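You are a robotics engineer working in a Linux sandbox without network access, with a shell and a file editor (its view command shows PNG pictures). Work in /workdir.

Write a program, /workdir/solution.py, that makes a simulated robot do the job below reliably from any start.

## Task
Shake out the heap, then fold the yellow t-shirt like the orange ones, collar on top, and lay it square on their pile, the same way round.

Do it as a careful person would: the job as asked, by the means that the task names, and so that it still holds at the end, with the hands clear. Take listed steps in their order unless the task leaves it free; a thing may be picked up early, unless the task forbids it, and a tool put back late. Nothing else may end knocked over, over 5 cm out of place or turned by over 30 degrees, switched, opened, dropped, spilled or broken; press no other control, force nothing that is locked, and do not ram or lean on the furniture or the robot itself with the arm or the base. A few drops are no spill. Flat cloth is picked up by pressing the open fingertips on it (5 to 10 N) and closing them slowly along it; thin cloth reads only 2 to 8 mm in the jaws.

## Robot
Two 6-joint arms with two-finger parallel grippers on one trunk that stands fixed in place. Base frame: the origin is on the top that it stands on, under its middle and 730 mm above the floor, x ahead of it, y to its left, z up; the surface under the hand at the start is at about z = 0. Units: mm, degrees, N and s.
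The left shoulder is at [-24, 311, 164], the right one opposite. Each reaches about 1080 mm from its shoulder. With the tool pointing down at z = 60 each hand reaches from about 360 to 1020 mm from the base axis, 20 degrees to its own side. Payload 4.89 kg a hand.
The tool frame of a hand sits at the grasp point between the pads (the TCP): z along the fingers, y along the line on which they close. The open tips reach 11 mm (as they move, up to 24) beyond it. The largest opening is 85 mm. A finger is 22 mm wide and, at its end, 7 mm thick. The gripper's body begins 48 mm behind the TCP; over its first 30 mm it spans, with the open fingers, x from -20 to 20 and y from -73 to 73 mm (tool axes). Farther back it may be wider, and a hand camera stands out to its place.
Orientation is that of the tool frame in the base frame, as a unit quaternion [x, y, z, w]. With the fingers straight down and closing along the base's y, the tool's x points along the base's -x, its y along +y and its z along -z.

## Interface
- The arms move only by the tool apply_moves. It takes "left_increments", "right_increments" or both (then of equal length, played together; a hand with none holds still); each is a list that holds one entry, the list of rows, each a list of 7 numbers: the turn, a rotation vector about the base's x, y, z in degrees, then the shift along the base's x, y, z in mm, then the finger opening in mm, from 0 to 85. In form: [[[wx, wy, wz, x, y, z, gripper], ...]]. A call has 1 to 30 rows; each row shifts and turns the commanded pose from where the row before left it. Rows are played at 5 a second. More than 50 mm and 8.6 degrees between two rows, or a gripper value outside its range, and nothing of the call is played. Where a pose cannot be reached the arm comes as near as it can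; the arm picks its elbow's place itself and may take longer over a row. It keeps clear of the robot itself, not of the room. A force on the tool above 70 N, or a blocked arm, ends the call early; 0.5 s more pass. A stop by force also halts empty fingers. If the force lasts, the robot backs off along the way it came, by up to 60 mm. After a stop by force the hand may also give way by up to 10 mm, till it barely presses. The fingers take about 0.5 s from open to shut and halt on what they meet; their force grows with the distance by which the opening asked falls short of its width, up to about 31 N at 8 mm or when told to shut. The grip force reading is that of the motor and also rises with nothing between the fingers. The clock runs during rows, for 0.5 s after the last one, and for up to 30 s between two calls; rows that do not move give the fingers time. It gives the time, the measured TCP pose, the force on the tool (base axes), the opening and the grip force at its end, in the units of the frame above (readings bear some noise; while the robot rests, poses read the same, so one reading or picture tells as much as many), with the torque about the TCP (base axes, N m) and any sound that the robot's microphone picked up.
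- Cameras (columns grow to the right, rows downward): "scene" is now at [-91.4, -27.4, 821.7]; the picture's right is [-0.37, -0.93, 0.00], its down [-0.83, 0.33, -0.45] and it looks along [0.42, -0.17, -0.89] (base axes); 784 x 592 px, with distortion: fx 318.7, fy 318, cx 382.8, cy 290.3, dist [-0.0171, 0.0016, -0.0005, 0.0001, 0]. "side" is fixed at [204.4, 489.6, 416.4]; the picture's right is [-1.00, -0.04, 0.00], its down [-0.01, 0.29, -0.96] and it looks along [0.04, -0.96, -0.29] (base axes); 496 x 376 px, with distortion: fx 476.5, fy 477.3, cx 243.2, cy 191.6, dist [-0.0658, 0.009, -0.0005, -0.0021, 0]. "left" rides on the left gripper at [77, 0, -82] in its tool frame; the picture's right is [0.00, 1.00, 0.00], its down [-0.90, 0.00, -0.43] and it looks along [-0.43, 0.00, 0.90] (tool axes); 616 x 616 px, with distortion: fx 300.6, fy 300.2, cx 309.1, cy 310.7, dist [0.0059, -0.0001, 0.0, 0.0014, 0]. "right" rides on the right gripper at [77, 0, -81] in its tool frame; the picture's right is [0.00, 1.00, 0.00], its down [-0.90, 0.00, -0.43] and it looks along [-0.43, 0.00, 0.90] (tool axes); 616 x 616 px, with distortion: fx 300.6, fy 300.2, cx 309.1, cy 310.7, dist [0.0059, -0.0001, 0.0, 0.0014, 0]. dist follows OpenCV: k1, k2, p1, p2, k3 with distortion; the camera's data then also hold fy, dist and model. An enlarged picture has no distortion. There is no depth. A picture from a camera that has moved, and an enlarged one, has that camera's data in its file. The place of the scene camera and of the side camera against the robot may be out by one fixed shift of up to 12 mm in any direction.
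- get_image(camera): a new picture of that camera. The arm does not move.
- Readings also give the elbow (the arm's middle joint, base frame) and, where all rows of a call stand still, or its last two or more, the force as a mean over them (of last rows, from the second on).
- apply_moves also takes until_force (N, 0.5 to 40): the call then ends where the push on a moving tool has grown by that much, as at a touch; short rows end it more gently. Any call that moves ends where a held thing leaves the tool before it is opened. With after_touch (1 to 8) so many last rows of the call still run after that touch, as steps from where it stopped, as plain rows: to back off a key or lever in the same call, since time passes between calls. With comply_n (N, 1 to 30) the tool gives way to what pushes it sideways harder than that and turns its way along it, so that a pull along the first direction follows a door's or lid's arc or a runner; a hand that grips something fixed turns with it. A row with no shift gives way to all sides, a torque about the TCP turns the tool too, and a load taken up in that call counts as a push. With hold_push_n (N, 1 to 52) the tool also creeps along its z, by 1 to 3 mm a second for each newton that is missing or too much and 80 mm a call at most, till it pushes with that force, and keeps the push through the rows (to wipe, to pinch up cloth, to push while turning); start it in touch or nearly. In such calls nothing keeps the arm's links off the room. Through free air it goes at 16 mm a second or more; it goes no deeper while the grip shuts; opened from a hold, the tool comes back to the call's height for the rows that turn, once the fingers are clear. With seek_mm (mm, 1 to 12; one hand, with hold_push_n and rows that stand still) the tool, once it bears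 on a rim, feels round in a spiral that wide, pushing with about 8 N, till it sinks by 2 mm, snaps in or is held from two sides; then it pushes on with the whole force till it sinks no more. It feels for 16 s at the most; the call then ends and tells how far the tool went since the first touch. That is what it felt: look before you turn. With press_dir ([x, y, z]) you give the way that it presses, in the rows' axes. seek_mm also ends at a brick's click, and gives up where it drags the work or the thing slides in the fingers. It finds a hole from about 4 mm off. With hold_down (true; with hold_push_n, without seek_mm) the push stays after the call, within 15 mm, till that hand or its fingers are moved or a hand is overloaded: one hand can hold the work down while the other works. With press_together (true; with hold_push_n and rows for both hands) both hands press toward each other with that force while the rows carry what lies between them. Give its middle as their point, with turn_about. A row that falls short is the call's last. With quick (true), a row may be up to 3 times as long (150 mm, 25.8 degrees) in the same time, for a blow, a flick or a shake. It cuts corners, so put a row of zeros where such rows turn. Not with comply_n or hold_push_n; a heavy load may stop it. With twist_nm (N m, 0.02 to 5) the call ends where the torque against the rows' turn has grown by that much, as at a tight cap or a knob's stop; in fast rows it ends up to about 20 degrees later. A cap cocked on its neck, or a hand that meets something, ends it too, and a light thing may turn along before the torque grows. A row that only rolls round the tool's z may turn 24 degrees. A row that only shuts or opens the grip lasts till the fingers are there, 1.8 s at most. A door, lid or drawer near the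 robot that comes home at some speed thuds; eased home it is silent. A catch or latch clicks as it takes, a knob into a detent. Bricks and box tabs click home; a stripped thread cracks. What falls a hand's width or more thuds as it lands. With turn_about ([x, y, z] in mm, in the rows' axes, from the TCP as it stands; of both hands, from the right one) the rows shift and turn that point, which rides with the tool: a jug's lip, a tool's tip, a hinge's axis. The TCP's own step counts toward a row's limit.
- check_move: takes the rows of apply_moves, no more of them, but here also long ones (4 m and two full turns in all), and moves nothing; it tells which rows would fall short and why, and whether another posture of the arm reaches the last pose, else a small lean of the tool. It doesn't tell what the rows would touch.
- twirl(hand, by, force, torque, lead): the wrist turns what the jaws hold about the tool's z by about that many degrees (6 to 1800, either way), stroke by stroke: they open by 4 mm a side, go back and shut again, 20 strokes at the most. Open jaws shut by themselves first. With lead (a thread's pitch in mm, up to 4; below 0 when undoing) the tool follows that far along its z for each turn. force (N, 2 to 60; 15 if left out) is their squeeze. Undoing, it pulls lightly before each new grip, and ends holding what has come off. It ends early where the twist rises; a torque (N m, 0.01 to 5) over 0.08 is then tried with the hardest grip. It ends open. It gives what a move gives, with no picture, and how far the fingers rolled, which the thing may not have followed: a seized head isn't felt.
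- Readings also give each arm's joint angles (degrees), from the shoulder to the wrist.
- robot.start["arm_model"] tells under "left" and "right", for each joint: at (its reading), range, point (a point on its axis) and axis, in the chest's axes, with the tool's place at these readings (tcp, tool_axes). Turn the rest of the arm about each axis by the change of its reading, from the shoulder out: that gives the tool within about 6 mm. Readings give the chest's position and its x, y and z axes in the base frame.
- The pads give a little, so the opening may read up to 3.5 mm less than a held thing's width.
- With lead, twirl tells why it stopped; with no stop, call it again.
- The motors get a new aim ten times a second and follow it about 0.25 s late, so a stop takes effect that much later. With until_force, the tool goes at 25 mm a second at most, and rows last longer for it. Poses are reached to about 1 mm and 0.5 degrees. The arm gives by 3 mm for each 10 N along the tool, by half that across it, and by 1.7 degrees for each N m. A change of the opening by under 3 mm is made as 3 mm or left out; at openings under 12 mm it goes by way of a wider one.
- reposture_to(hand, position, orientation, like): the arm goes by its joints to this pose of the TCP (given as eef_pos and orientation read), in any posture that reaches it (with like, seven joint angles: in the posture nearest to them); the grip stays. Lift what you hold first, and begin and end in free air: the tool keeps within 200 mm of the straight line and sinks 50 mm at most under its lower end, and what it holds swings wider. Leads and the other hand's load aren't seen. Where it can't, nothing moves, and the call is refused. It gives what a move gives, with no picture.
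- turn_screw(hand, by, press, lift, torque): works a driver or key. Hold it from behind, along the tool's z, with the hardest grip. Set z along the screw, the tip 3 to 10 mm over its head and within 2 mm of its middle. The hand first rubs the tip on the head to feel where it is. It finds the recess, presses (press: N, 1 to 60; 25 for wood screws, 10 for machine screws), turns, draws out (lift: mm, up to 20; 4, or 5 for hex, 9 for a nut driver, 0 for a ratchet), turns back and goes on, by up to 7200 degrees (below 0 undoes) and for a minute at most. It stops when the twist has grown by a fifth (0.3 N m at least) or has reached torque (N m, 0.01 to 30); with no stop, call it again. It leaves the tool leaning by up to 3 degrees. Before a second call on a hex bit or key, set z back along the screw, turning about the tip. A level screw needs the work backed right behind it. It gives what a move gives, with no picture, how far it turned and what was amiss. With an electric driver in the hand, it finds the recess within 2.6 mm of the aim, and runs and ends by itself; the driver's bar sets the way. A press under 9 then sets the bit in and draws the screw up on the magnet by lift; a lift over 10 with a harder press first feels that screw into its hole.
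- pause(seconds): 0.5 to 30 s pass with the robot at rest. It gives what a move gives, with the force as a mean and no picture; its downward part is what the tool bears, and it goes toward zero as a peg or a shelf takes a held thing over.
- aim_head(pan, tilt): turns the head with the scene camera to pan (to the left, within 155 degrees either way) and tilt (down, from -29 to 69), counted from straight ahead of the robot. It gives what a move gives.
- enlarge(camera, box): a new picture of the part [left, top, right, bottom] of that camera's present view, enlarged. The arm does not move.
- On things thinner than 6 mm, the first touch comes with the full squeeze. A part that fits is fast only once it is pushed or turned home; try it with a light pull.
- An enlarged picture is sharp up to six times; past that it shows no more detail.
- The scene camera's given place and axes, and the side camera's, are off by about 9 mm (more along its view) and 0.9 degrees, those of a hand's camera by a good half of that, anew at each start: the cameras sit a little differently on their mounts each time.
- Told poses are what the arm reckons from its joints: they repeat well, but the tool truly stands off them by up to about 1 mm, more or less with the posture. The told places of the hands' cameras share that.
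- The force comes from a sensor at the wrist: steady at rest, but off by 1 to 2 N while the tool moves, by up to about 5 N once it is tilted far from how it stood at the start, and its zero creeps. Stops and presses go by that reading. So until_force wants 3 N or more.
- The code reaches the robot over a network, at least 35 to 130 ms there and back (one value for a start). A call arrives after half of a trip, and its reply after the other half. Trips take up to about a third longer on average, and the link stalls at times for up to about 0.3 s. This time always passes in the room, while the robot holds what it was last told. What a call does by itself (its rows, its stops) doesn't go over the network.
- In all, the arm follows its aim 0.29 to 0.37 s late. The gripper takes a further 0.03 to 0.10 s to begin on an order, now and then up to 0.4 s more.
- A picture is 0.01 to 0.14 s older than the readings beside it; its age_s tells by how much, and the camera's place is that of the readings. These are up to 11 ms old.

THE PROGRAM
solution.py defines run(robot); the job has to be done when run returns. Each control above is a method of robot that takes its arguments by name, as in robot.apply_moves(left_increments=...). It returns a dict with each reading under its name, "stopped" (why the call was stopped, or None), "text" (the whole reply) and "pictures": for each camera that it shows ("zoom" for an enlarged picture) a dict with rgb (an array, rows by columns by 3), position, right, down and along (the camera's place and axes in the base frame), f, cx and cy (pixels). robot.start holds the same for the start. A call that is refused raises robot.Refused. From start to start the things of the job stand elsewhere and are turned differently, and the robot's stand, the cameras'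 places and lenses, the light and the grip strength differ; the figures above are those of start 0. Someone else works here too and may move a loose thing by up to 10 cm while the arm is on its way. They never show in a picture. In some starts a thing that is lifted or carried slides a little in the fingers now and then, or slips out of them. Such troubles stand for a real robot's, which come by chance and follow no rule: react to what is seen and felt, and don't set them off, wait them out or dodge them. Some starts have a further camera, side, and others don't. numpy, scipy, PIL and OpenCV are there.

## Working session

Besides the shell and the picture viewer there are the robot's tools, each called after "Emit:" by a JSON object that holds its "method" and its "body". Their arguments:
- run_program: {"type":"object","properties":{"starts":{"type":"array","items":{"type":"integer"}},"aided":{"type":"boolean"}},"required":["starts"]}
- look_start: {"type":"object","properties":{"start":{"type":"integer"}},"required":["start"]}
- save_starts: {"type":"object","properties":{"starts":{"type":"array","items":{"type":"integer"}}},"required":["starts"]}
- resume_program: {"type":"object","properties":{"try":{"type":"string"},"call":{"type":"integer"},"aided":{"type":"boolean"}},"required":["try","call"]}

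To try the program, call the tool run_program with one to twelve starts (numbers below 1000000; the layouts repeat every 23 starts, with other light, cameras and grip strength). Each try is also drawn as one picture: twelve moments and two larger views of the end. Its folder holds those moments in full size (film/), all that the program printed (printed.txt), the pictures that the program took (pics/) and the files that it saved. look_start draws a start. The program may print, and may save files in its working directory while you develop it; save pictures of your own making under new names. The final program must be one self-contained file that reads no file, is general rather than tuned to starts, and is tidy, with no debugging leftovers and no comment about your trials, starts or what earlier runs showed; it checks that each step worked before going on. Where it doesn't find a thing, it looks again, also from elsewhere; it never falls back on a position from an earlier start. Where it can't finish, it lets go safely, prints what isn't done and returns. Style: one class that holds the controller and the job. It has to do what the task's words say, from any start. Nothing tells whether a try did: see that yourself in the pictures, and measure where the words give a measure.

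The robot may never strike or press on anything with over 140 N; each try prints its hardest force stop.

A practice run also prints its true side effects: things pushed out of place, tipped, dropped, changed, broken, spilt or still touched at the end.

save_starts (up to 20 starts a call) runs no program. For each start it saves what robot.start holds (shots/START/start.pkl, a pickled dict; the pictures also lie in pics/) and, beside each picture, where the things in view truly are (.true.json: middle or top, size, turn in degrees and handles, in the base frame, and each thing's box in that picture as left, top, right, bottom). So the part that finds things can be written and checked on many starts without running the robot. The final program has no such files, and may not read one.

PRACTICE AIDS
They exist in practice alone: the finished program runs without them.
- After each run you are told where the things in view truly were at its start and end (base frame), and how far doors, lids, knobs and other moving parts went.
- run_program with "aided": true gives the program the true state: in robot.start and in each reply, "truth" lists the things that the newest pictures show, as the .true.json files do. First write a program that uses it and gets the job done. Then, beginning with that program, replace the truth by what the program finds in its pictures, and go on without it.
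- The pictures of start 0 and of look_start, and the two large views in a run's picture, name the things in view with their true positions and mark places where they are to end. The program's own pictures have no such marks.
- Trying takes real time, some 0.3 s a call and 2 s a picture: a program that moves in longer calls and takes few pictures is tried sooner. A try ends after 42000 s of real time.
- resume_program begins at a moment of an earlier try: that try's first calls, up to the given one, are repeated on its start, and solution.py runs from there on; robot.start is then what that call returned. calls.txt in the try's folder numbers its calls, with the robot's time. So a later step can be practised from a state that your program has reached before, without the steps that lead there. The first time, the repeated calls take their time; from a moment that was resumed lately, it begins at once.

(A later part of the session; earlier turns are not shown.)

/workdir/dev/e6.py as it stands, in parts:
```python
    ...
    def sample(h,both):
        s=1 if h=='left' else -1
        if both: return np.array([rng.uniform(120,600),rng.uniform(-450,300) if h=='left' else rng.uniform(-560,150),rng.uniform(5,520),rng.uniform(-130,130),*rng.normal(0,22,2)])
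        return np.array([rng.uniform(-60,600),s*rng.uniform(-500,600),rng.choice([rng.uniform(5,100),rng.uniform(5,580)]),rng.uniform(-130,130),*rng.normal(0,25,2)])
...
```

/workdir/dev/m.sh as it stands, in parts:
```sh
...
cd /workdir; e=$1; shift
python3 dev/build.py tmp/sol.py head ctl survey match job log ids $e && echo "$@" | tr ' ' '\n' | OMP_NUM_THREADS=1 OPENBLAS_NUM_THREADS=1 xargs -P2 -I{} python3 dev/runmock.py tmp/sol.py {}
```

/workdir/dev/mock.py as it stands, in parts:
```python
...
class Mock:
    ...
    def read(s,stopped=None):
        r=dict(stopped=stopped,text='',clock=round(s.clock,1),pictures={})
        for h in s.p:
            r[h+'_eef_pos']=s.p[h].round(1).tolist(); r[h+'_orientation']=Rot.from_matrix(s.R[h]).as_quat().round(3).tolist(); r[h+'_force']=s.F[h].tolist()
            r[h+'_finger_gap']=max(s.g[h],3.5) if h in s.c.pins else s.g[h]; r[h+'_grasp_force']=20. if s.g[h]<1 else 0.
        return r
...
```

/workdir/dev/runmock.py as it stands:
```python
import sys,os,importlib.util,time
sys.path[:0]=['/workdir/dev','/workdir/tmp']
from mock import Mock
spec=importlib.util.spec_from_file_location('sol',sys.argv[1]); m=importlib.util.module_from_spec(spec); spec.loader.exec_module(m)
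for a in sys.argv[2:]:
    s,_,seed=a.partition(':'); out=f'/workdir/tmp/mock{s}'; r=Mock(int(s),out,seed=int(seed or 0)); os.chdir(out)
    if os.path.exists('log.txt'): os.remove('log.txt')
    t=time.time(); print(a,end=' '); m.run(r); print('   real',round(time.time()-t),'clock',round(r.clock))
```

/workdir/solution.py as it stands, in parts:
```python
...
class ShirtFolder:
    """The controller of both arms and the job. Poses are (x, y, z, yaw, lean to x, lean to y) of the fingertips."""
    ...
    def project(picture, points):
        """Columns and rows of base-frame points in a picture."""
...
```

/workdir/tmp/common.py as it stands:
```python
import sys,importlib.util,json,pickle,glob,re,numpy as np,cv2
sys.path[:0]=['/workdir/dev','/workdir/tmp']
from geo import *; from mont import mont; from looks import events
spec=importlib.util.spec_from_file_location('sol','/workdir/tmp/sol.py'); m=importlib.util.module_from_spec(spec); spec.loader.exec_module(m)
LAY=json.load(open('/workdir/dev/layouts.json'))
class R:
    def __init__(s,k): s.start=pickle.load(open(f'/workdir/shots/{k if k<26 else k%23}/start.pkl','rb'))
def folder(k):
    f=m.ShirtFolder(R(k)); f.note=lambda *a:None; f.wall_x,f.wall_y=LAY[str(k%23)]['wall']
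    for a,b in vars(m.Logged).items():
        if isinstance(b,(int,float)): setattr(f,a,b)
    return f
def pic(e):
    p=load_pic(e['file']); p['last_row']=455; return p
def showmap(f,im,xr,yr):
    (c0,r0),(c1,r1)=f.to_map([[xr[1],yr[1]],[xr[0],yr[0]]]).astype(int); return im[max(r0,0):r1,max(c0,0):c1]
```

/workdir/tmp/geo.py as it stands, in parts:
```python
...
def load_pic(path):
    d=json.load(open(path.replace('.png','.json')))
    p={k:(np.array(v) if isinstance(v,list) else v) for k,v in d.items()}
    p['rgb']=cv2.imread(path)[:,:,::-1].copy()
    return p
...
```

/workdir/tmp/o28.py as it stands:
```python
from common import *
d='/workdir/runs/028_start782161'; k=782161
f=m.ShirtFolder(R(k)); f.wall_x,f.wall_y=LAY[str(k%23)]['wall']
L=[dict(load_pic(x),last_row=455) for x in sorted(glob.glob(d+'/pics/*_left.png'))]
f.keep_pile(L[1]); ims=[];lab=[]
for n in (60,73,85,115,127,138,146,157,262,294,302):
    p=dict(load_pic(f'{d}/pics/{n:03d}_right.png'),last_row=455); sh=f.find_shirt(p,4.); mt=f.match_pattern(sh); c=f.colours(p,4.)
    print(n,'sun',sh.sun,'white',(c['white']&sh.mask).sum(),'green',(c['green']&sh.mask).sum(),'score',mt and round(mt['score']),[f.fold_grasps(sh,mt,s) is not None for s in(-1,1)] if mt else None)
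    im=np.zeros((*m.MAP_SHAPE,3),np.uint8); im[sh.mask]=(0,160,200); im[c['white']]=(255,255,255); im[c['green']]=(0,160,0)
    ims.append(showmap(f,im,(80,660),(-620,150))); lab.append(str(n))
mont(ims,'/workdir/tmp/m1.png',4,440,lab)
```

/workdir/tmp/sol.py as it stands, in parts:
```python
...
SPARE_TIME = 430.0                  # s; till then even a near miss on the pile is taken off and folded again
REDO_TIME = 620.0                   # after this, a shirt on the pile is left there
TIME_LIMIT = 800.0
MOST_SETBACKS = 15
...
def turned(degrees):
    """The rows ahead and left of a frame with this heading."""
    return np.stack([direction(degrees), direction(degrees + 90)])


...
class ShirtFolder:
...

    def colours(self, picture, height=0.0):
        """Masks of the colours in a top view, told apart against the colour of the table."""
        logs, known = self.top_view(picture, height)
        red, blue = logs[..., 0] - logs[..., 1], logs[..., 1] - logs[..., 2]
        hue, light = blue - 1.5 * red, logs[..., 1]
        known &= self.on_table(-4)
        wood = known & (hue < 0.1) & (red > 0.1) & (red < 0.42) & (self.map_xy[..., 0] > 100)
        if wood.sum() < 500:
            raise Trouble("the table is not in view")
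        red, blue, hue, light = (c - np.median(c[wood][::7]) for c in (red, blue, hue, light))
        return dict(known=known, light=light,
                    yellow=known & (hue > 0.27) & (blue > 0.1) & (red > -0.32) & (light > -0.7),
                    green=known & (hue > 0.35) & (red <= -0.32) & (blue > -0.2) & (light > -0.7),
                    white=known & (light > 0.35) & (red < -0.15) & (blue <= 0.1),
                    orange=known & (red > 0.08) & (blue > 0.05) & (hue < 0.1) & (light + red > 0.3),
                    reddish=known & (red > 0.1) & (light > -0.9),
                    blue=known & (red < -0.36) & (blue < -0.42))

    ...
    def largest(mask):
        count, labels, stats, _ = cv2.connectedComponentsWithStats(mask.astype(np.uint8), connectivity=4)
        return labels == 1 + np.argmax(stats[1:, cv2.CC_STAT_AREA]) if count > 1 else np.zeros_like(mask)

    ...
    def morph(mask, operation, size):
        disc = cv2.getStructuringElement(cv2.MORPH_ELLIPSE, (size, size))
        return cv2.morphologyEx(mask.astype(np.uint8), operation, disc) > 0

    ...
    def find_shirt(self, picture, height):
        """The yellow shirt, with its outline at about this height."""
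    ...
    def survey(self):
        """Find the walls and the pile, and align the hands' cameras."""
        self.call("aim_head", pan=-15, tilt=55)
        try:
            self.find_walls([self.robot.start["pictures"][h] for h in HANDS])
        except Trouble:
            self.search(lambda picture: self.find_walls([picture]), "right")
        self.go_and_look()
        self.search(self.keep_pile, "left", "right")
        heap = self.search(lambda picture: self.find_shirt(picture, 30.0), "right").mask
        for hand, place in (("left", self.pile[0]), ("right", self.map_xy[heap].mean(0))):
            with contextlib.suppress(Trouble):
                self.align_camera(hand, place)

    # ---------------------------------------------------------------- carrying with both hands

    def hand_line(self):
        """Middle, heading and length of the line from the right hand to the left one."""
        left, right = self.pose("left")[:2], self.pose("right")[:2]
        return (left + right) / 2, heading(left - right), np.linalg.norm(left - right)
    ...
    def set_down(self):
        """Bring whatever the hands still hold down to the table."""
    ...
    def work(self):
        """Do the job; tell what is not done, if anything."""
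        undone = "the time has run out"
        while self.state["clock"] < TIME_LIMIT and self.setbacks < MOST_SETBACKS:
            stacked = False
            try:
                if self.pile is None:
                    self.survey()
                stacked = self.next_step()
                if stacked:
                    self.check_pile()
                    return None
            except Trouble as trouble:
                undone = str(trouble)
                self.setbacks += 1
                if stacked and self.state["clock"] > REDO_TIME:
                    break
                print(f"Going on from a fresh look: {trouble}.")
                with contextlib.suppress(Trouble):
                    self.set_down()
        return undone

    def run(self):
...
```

View /workdir/tmp/m1.png

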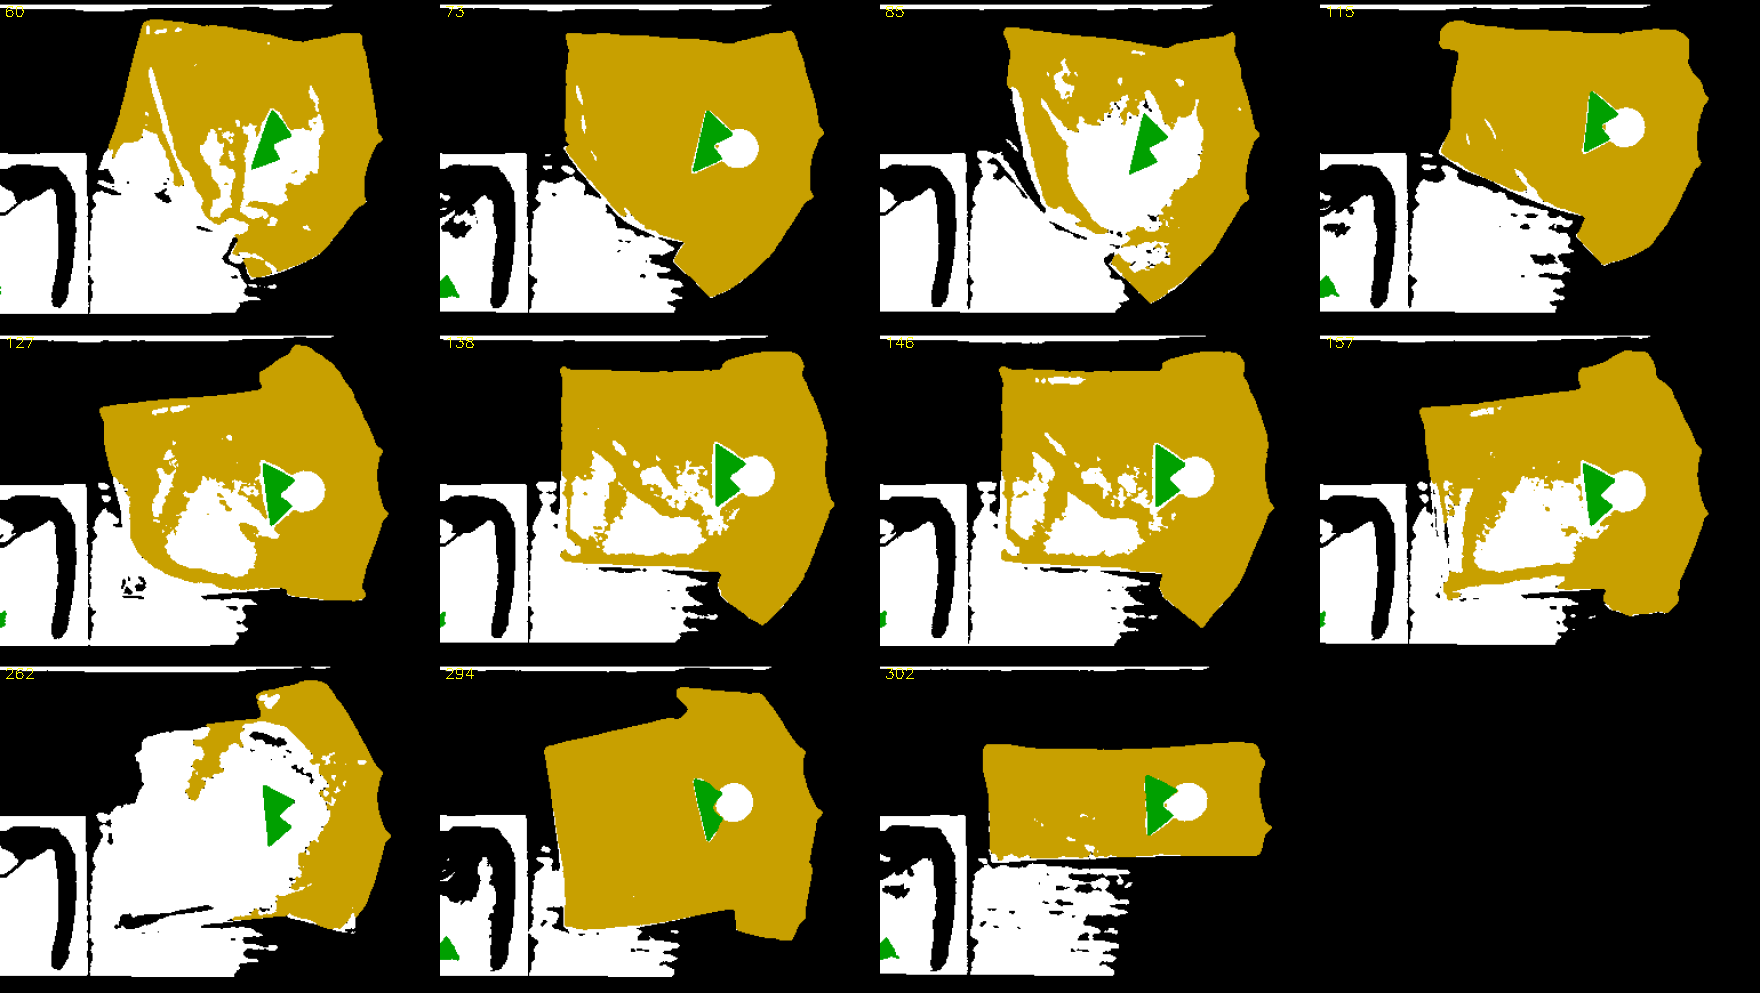

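```bash
cd /workdir; grep -n "def find_shirt" -A22 solution.py; cd tmp; python3 - <<'E'
from common import *
d='/workdir/runs/028_start782161'
for n in (85,138,262,294):
    p=load_pic(f'{d}/pics/{n:03d}_right.png'); im=p['rgb']; print(n,(im[:455,:,1]>=250).mean().round(2))
    f=m.ShirtFolder(R(782161))
    for name,pt in (('sun',{85:(405,-360),138:(415,-385),262:(405,-350),294:(414,-365)}[n]),('cloth near',(300,-200)),('cloth far',(500,-200)),('hills',{85:(400,-310),138:(415,-335),262:(400,-300),294:(410,-315)}[n]),('wood',(150,-150)),('wood far',(560,-560))):
        u,v=f.project(p,np.array([*pt,4.])); print('   ',name,im[int(v)-2:int(v)+3,int(u)-2:int(u)+3].reshape(-1,3).mean(0).round())
# share of burnt-out pixels in all hand pictures of the starts at hand
out=[]
for dd in sorted(glob.glob('/workdir/runs/02[4-8]_*')):
    for cam in('left','right'):
        fs=sorted(glob.glob(dd+f'/pics/*_{cam}.png'))[1:4]
        if fs: out.append((round(float(np.mean([(cv2.imread(x)[:455,:,2]>=250).mean() for x in fs])),2),dd[-11:],cam))
print(sorted(out)[::-1][:14],len(out))
E
```

```text
736:    def find_shirt(self, picture, height):
737-        """The yellow shirt, with its outline at about this height."""
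738-        colours = self.colours(picture, height)
739-        mask = self.shirt_mask(colours)
740-        unseen = ~colours["known"] & self.on_table(4)
741-        if (self.morph(mask, cv2.MORPH_DILATE, 5) & unseen).sum() > 60:
742-            raise Trouble("the yellow shirt is not in full view")
743-        inside = self.morph(mask, cv2.MORPH_ERODE, 7)
744-        sun = self.map_xy[self.largest(colours["white"] & inside)]
745-        whole = len(sun) * MAP_STEP ** 2 > 0.6 * math.pi * SUN_RADIUS ** 2
746-        return Shirt(mask, (colours["green"] | colours["white"]) & inside, sun.mean(0) if whole else None)
747-
748-    def keep_pile(self, picture):
749-        """Note where the pile and the other heap are in a picture."""
750-        self.find_other_heap(picture)
751-        self.pile = self.find_pile(picture)
752-        self.obstacles["pile"] = (self.pile[0], 145.0, PILE_TOP)
753-
754-    def align_camera(self, hand, place):
755-        """Look down on a thing with the hand turned two opposite ways: the camera sits off by half the shift seen."""
756-        views, first = [], self.facing(hand, place) - 90
757-        for yaw, size in ((first, 150), (first + 180, 120)):
758-            self.travel({OTHER[hand]: [self.aside(OTHER[hand])],
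85 0.57
    sun [255. 255. 255.]
    cloth near [255. 255. 156.]
    cloth far [255. 255. 164.]
    hills [184. 251. 201.]
    wood [255. 255. 255.]
    wood far [147. 108.  69.]
138 0.56
    sun [255. 255. 255.]
    cloth near [255. 255. 177.]
    cloth far [255. 255. 157.]
    hills [177. 235. 185.]
    wood [255. 255. 255.]
    wood far [138. 101.  65.]
262 0.59
    sun [217. 251. 220.]
    cloth near [254. 254. 191.]
    cloth far [255. 255. 174.]
    hills [255. 255. 180.]
    wood [255. 255. 255.]
    wood far [151. 111.  72.]
294 0.45
    sun [254. 255. 255.]
    cloth near [255. 255. 164.]
    cloth far [255. 255. 144.]
    hills [159. 216. 173.]
    wood [255. 254. 240.]
    wood far [126.  92.  58.]
[(0.65, 'start782161', 'right'), (0.1, '024_start63', 'right'), (0.05, 'start328444', 'left'), (0.05, 'start128631', 'right'), (0.05, '024_start47', 'left'), (0.04, 'start696642', 'right'), (0.04, 'start200508', 'left'), (0.04, '_start31488', 'left'), (0.03, '025_start59', 'right'), (0.03, '024_start52', 'right'), (0.02, 'start956682', 'right'), (0.02, 'start956682', 'left'), (0.02, 'start112917', 'left'), (0.02, '_start65104', 'left')] 120
```

```bash
cd /workdir/tmp; python3 - <<'E'
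from common import *
out=[]
for dd in sorted(glob.glob('/workdir/runs/02[2-8]_*'))+sorted(glob.glob('/workdir/shots/*')):
    for cam in('left','right','scene'):
        fs=sorted(glob.glob(dd+f'/pics/000_{cam}.png'))
        if fs:
            im=cv2.imread(fs[0])[:455]; out.append((int(np.median(im[...,1])),round(float((im[...,1]>=250).mean()),2),dd[-11:],cam))
out.sort(); print(len(out),np.percentile([o[0] for o in out],[0,1,5,25,50,75,95,99,100])); print(out[:6]); print(out[-10:])
E
sed -n 1,60p ../dev/mock.py | cut -c1-200
```

```text
309 [ 66.    71.16  80.    89.    96.   105.   120.2  131.68 239.  ]
[(66, 0.0, '025_start67', 'scene'), (68, 0.0, 'start126346', 'scene'), (70, 0.0, 'ir/shots/32', 'scene'), (71, 0.0, 'ir/shots/21', 'left'), (73, 0.0, 'ir/shots/33', 'right'), (75, 0.0, '024_start54', 'right')]
[(123, 0.0, 'ir/shots/43', 'right'), (123, 0.0, 'start396694', 'right'), (125, 0.02, '024_start47', 'left'), (126, 0.01, '/shots/6085', 'left'), (126, 0.01, '4_start6085', 'left'), (128, 0.0, '_start48870', 'right'), (132, 0.04, '_start31488', 'scene'), (136, 0.0, 'start696642', 'right'), (146, 0.01, '024_start63', 'right'), (239, 0.42, 'start782161', 'right')]
"""Rough local stand-in for the robot: PBD single-sheet cloth, flat-shaded pictures. Only for catching bugs."""
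import numpy as np, cv2, pickle, json, time, os, math
from scipy.spatial.transform import Rotation as Rot
import sys; sys.path.insert(0,'/workdir/tmp')
from geo import project, ray
HALF=[(0,0),(168,0),(175,286),(216,266),(279,352),(220,400),(156,436),(74,468),(60,481),(0,471)]
POLY=np.array(HALF+[(-a,b) for a,b in HALF[::-1][1:-1]],np.float32)
class Refused(Exception): pass
class Cloth:
    def __init__(s,h=22.):
        from scipy.spatial import Delaunay
        pts=[]
        for a,b in zip(POLY,np.roll(POLY,-1,0)):
            n=max(1,round(np.linalg.norm(b-a)/h)); pts+=[a+(b-a)*i/n for i in range(n)]
        for j,v in enumerate(np.arange(0,500,h*.866)):
            for u in np.arange(-300,300,h)+h/2*(j%2):
                if cv2.pointPolygonTest(POLY,(float(u),float(v)),True)>h*.55: pts.append((u,v))
        s.uv=np.array(pts,float); T=Delaunay(s.uv).simplices
        ar=lambda t:(s.uv[t[1]]-s.uv[t[0]])[0]*(s.uv[t[2]]-s.uv[t[0]])[1]-(s.uv[t[1]]-s.uv[t[0]])[1]*(s.uv[t[2]]-s.uv[t[0]])[0]
        s.T=np.array([t if ar(t)>0 else t[::-1] for t in T if cv2.pointPolygonTest(POLY,tuple(map(float,s.uv[t].mean(0))),True)>1])
        E={}
        for t in s.T:
            for i in range(3): E.setdefault(tuple(sorted((t[i],t[(i+1)%3]))),[]).append(t[(i+2)%3])
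        s.E=np.array(list(E)); s.L=np.linalg.norm(s.uv[s.E[:,0]]-s.uv[s.E[:,1]],axis=1)
        import scipy.sparse as sp
        n=len(s.uv); m=len(s.E)
        s.D=sp.csr_matrix((np.r_[np.ones(m),-np.ones(m)],(np.r_[np.arange(m),np.arange(m)],np.r_[s.E[:,0],s.E[:,1]])),shape=(m,n))
        r=[];c=[];v=[];k=0
        for e,o in E.items():
            if len(o)==2:
                ids=[*e,*o]; w=np.linalg.svd(np.vstack([s.uv[ids].T-s.uv[ids].mean(0)[:,None],np.ones(4)]))[2][-1]
                r+=[k]*4;c+=ids;v+=list(w);k+=1
        B=sp.csr_matrix((v,(r,c)),shape=(k,n)); s.K=(B.T@B).tocsr()
        s.mu=0.7; s.damp=0.975; s.dt=1/100; s.ks=60.; s.kb=0.25; s.pins={}; s.fac={}
        s.key=[int(np.argmin(np.linalg.norm(s.uv-p,axis=1))) for p in [(-168,0),(168,0),(-279,352),(279,352),(0,471)]]
        s.layer=np.zeros(n); s.t=0
    def solver(s,ids):
        import scipy.sparse as sp, scipy.sparse.linalg as sl
        k=tuple(ids)
        if k not in s.fac:
            d=np.ones(len(s.uv)); d[list(ids)]+=300
            s.fac={k:sl.splu((sp.diags(d)+s.ks*s.D.T@s.D+s.kb*s.K).tocsc())}
        return s.fac[k]
    def step(s,targets,floor,wx,wy):
        s.t+=s.dt; x0=s.x; s.v*=s.damp; s.v[:,2]-=9810*s.dt
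        y=x0+s.v*s.dt; ids=[i for h in s.pins for i in s.pins[h][0]]; S=s.solver(ids); x=y.copy(); f=floor(x0)+2
        ext=np.zeros_like(x) if not hasattr(s,'ext') else s.ext
        for it in range(6):
            d=s.D@x; d*=(s.L/np.maximum(np.linalg.norm(d,axis=1),1e-6))[:,None]
            rhs=y+s.ks*(s.D.T@d)+ext
            for h,(I,off) in s.pins.items(): rhs[I]+=300*(targets[h]+off)
            x=S.solve(rhs)
            ext[:,2]=np.maximum(ext[:,2]+(f-x[:,2]),0)
            t=ext[:,:2]-(x-x0)[:,:2]; n=np.linalg.norm(t,axis=1); ext[:,:2]=t*np.minimum(1,s.mu*ext[:,2]/np.maximum(n,1e-9))[:,None]
        s.ext=ext; x[:,0]=np.minimum(x[:,0],wx-2); x[:,1]=np.maximum(x[:,1],wy+2); x[:,2]=np.maximum(x[:,2],f-3)
        s.v=(x-x0)/s.dt; s.x=x; up=x[:,2]>f+12; s.layer[up]=s.t
class Mock:
    Refused=Refused
    def __init__(s,start,out=None,aided=True,seed=0,slips=()):
        s.out=out; s.aided=aided; s.n=0; s.rng=np.random.default_rng(seed+start); s.slips=list(slips)
```

Emit:
{"method": "save_starts", "body": {"starts": [500001,500002,500003,500004,500005,500006,500007,500008,500009,500010,500011,500012,500013,500014,500015,500016,500017,500018,500019,500020]}}

```text
shots/500001: start.pkl, pics/000_scene.true.json, pics/000_right.true.json, pics/000_left.true.json, pics/000_side.true.json
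shots/500002: start.pkl, pics/000_scene.true.json, pics/000_right.true.json, pics/000_left.true.json, pics/000_side.true.json
shots/500003: start.pkl, pics/000_scene.true.json, pics/000_right.true.json, pics/000_left.true.json, pics/000_side.true.json
shots/500004: start.pkl, pics/000_scene.true.json, pics/000_right.true.json, pics/000_left.true.json, pics/000_side.true.json
shots/500005: start.pkl, pics/000_scene.true.json, pics/000_right.true.json, pics/000_left.true.json, pics/000_side.true.json
shots/500006: start.pkl, pics/000_scene.true.json, pics/000_right.true.json, pics/000_left.true.json, pics/000_side.true.json
shots/500007: start.pkl, pics/000_scene.true.json, pics/000_right.true.json, pics/000_left.true.json, pics/000_side.true.json
shots/500008: start.pkl, pics/000_scene.true.json, pics/000_right.true.json, pics/000_left.true.json, pics/000_side.true.json
shots/500009: start.pkl, pics/000_scene.true.json, pics/000_right.true.json, pics/000_left.true.json, pics/000_side.true.json
shots/500010: start.pkl, pics/000_scene.true.json, pics/000_right.true.json, pics/000_left.true.json, pics/000_side.true.json
shots/500011: start.pkl, pics/000_scene.true.json, pics/000_right.true.json, pics/000_left.true.json, pics/000_side.true.json
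shots/500012: start.pkl, pics/000_scene.true.json, pics/000_right.true.json, pics/000_left.true.json, pics/000_side.true.json
shots/500013: start.pkl, pics/000_scene.true.json, pics/000_right.true.json, pics/000_left.true.json, pics/000_side.true.json
shots/500014: start.pkl, pics/000_scene.true.json, pics/000_right.true.json, pics/000_left.true.json, pics/000_side.true.json
shots/500015: start.pkl, pics/000_scene.true.json, pics/000_right.true.json, pics/000_left.true.json, pics/000_side.true.json
shots/500016: start.pkl, pics/000_scene.true.json, pics/000_right.true.json, pics/000_left.true.json, pics/000_side.true.json
shots/500017: start.pkl, pics/000_scene.true.json, pics/000_right.true.json, pics/000_left.true.json, pics/000_side.true.json
shots/500018: start.pkl, pics/000_scene.true.json, pics/000_right.true.json, pics/000_left.true.json, pics/000_side.true.json
shots/500019: start.pkl, pics/000_scene.true.json, pics/000_right.true.json, pics/000_left.true.json, pics/000_side.true.json
shots/500020: start.pkl, pics/000_scene.true.json, pics/000_right.true.json, pics/000_left.true.json, pics/000_side.true.json
```

```bash
cd /workdir; python3 - <<'E'
import glob,cv2,numpy as np
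out=[]
for x in sorted(glob.glob('shots/5000*/pics/000_*.png')):
    im=cv2.imread(x)[:455]; out.append((int(np.median(im[...,1])),round(float((im[...,1]>=250).mean()),2),x[6:12],x.split('_')[-1][:-4]))
out.sort(); print(len(out),out[:3],out[-4:])
s=open('dev/final_028.py').read()
def rep(a,b):
    global s
    assert s.count(a)==1,a
    s=s.replace(a,b)
rep("""        red, blue, hue, light = (c - np.median(c[wood][::7]) for c in (red, blue, hue, light))
        return dict(known=known, light=light,
                    yellow=known & (hue > 0.27) & (blue > 0.1) & (red > -0.32) & (light > -0.7),
                    green=known & (hue > 0.35) & (red <= -0.32) & (blue > -0.2) & (light > -0.7),
                    white=known & (light > 0.35) & (red < -0.15) & (blue <= 0.1),
""","""        red, blue, hue, light = (c - np.median(c[wood][::7]) for c in (red, blue, hue, light))
        pale = self.burnt_yellow(logs, known)
        return dict(known=known, light=light,
                    yellow=known & (hue > 0.27) & (blue > 0.1) & (red > -0.32) & (light > -0.7) | pale,
                    green=known & (hue > 0.35) & (red <= -0.32) & (blue > -0.2) & (light > -0.7),
                    white=known & (light > 0.35) & (red < -0.15) & (blue <= 0.1) & ~pale,
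""")
rep("""    def colours(self, picture, height=0.0):
""","""    def burnt_yellow(self, logs, known):
        \"\"\"The yellow beside the pile in an overexposed top view, where only the lack of blue tells it from white.\"\"\"
        burnt = known & (logs[..., :2].min(-1) > math.log(252))
        if self.pile is None or burnt.sum() < 0.25 * known.sum():
            return np.zeros_like(known)
        pile = (np.abs((self.map_xy - self.pile[0]) @ turned(self.pile[1]).T) < self.pile[2] / 2 + 40).all(-1)
        return burnt & (logs[..., 2] < math.log(210)) & ~pile

    def colours(self, picture, height=0.0):
""")
rep("REDO_TIME = 620.0 ","REDO_TIME = 900.0 ")
rep("TIME_LIMIT = 800.0","TIME_LIMIT = 1200.0")
open('tmp/sol.py','w').write(s)
E
cd tmp; python3 o28.py
```

```text
80 [(77, 0.0, '500004', 'scene'), (80, 0.0, '500018', 'scene'), (81, 0.0, '500008', 'scene')] [(125, 0.02, '500012', 'left'), (126, 0.0, '500020', 'right'), (127, 0.0, '500012', 'right'), (128, 0.0, '500005', 'right')]
60 sun [ 396.50772627 -349.18469463] white 1396 green 839 score 935 [False, False]
73 sun [ 399.21235521 -350.93590734] white 1297 green 909 score 1065 [False, False]
85 sun [ 397.56993222 -339.87184227] white 1625 green 852 score 1120 [False, False]
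115 sun [ 437.592 -373.54 ] white 1006 green 854 score 770 [False, False]
127 sun [ 379.21137441 -371.92037915] white 1056 green 875 score 1235 [True, False]
138 sun [ 404.80843585 -384.92091388] white 1142 green 866 score 1228 [True, True]
146 sun [ 404.00720072 -384.89828983] white 1112 green 860 score 1250 [True, True]
157 sun [ 374.72067901 -364.25925926] white 1300 green 885 score 1356 [True, True]
262 sun [ 391.36095506 -361.27668539] white 1456 green 862 score 1296 [True, True]
294 sun [ 414.25882353 -364.10718954] white 909 green 773 score 1009 [True, True]
302 sun [ 415.         -386.83663366] white 871 green 890 score 522 [False, False]
```

View /workdir/tmp/m1.png

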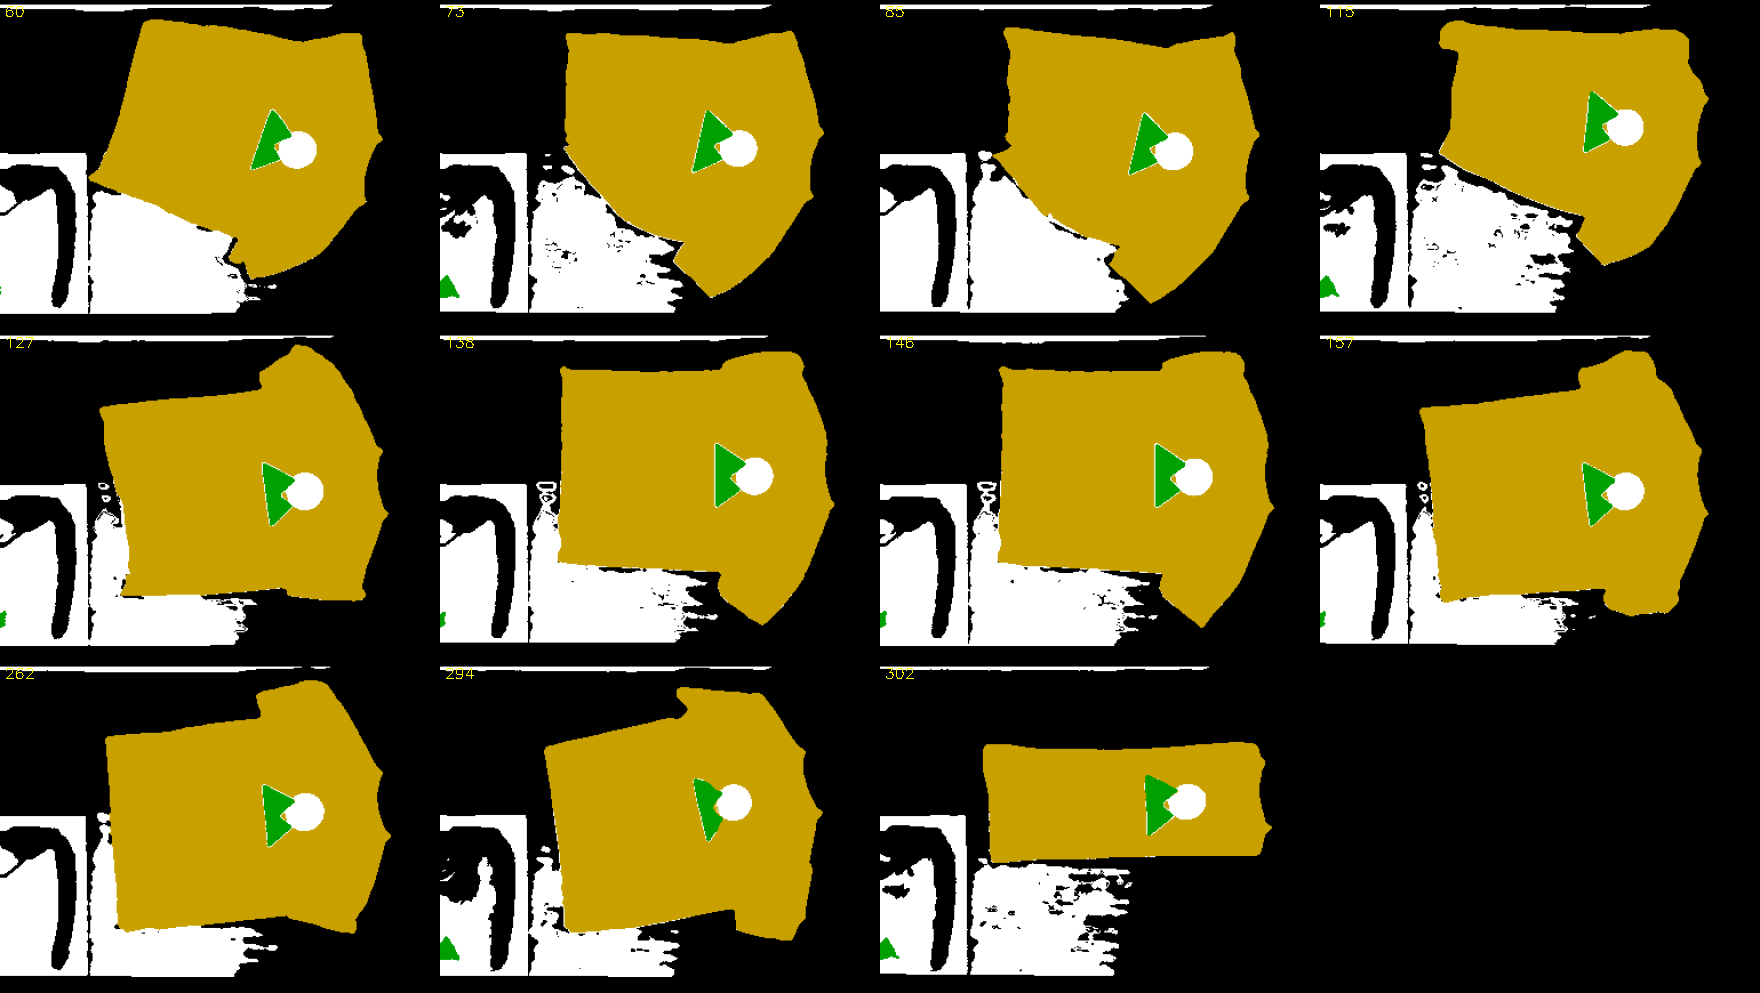

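```bash
cd /workdir; python3 - <<'E'
s=open('tmp/sol.py').read()
def rep(a,b):
    global s
    assert s.count(a)==1,a
    s=s.replace(a,b)
rep("""self.largest(colours["white"] & inside)]
        whole""","""self.largest(self.morph(colours["white"] & inside, cv2.MORPH_OPEN, 3))]
        whole""")
rep("""        undone = "the time has run out"
        while self.state["clock"] < TIME_LIMIT and self.setbacks < MOST_SETBACKS:
""","""        while self.state["clock"] < TIME_LIMIT:
""")
rep("""                undone = str(trouble)
                self.setbacks += 1
                if stacked and self.state["clock"] > REDO_TIME:
                    break
                print(f"Going on from a fresh look: {trouble}.")
                with contextlib.suppress(Trouble):
                    self.set_down()
        return undone
""","""                with contextlib.suppress(Trouble):
                    self.set_down()
                self.setbacks += 1
                if self.setbacks >= MOST_SETBACKS or (stacked and self.state["clock"] > REDO_TIME):
                    return str(trouble)
                print(f"Going on from a fresh look: {trouble}.")
        return "the time has run out"
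""")
open('tmp/sol.py','w').write(s)
E
cd tmp; python3 o28.py; cat > same29.py <<'E'
from common import *
spec=importlib.util.spec_from_file_location('old','/workdir/dev/final_028.py'); old=importlib.util.module_from_spec(spec); spec.loader.exec_module(old)
n=dm=flip=0; shift=[]
for d in sorted(glob.glob('/workdir/runs/02[678]_*')):
    k=int(d.split('start')[1])
    if k==782161: continue
    F=[x.ShirtFolder(R(k)) for x in (old,m)]
    for f in F: f.wall_x,f.wall_y=LAY[str(k%23)]['wall']; f.pile=(np.array([200.,180]),0.,np.array([224.,200]))
    for x in sorted(glob.glob(d+'/pics/*_right.png'))[1:]+sorted(glob.glob(d+'/pics/*_left.png'))[-1:]:
        p=dict(load_pic(x),last_row=455); S=[]
        for f in F:
            try: S.append(f.find_shirt(p,4.))
            except Exception as e: assert type(e).__name__=='Trouble'; S.append(None)
        assert (S[0] is None)==(S[1] is None)
        if S[0] is None: continue
        n+=1; dm+=(S[0].mask!=S[1].mask).any()
        if (S[0].sun is None)!=(S[1].sun is None): flip+=1; print('flip',x[-34:],S[0].sun,S[1].sun)
        elif S[0].sun is not None: shift.append(np.linalg.norm(S[0].sun-S[1].sun))
print(n,'pictures; masks differ',dm,'sun found/lost',flip,'sun shift',np.percentile(shift,[50,95,100]).round(2))
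E
python3 same29.py
```

```text
60 sun [ 395.53752843 -350.04700531] white 1396 green 839 score 936 [False, False]
73 sun [ 401.98474946 -368.17429194] white 1297 green 909 score 1101 [False, False]
85 sun [ 395.64427383 -340.77799104] white 1625 green 852 score 1123 [False, False]
115 sun [ 437.13513514 -383.47420147] white 1006 green 854 score 775 [False, False]
127 sun [ 379.20754717 -382.78066038] white 1056 green 875 score 1244 [True, True]
138 sun [ 405.84341637 -399.61328588] white 1142 green 866 score 1254 [True, True]
146 sun [ 404.35083532 -398.72792363] white 1112 green 860 score 1273 [True, True]
157 sun [ 379.25619835 -383.77095632] white 1300 green 885 score 1396 [True, True]
262 sun [ 397.2272203  -383.08189158] white 1456 green 862 score 1341 [True, True]
294 sun [ 414.31052632 -364.27894737] white 909 green 773 score 1009 [True, True]
302 sun [ 415.19698871 -387.22961104] white 871 green 890 score 522 [False, False]
flip /026_start80552/pics/054_right.png [ 551.45882353 -216.31058824] None
401 pictures; masks differ 0 sun found/lost 1 sun shift [0.04 0.17 1.31]
```

```bash
cd /workdir; cp tmp/sol.py dev/final_029.py; cp tmp/sol.py dev/final.py; cp tmp/sol.py solution.py; diff dev/final_028.py solution.py; awk 'length>120' solution.py | wc -l; echo 0 5 | tr ' ' '\n' | OMP_NUM_THREADS=1 OPENBLAS_NUM_THREADS=1 timeout 500 xargs -P2 -I{} python3 dev/runmock.py tmp/sol.py {} 2>&1 | grep -v "^Going" | cut -c1-200; python3 -c "
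import random; random.seed(29); s=random.sample(range(210000,999999),11); print(s,[x%23 for x in s])"
```

```text
55,56c55,56
< REDO_TIME = 620.0                   # after this, a shirt on the pile is left there
< TIME_LIMIT = 800.0
---
> REDO_TIME = 900.0                   # after this, a shirt on the pile is left there
> TIME_LIMIT = 1200.0
400a401,408
>     def burnt_yellow(self, logs, known):
>         """The yellow beside the pile in an overexposed top view, where only the lack of blue tells it from white."""
>         burnt = known & (logs[..., :2].min(-1) > math.log(252))
>         if self.pile is None or burnt.sum() < 0.25 * known.sum():
>             return np.zeros_like(known)
>         pile = (np.abs((self.map_xy - self.pile[0]) @ turned(self.pile[1]).T) < self.pile[2] / 2 + 40).all(-1)
>         return burnt & (logs[..., 2] < math.log(210)) & ~pile
> 
410a419
>         pale = self.burnt_yellow(logs, known)
412c421
<                     yellow=known & (hue > 0.27) & (blue > 0.1) & (red > -0.32) & (light > -0.7),
---
>                     yellow=known & (hue > 0.27) & (blue > 0.1) & (red > -0.32) & (light > -0.7) | pale,
414c423
<                     white=known & (light > 0.35) & (red < -0.15) & (blue <= 0.1),
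---
>                     white=known & (light > 0.35) & (red < -0.15) & (blue <= 0.1) & ~pale,
744c753
<         sun = self.map_xy[self.largest(colours["white"] & inside)]
---
>         sun = self.map_xy[self.largest(self.morph(colours["white"] & inside, cv2.MORPH_OPEN, 3))]
1176,1177c1185
<         undone = "the time has run out"
<         while self.state["clock"] < TIME_LIMIT and self.setbacks < MOST_SETBACKS:
---
>         while self.state["clock"] < TIME_LIMIT:
1187,1191d1194
<                 undone = str(trouble)
<                 self.setbacks += 1
<                 if stacked and self.state["clock"] > REDO_TIME:
<                     break
<                 print(f"Going on from a fresh look: {trouble}.")
1194c1197,1201
<         return undone
---
>                 self.setbacks += 1
>                 if self.setbacks >= MOST_SETBACKS or (stacked and self.state["clock"] > REDO_TIME):
>                     return str(trouble)
>                 print(f"Going on from a fresh look: {trouble}.")
>         return "the time has run out"
0
5 Going on from a fresh look: the left hand holds no cloth.
Not done: the yellow t-shirt does not lie neatly folded on the pile (the time has run out).
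   real 129 clock 1209
0 Going on from a fresh look: the shirt stays tangled.
Not done: the yellow t-shirt does not lie neatly folded on the pile (the time has run out).
   real 130 clock 1213
[784744, 289813, 572630, 837605, 845163, 512616, 300945, 745135, 570515, 622001, 645676] [7, 13, 22, 14, 5, 15, 13, 4, 0, 12, 20]
```

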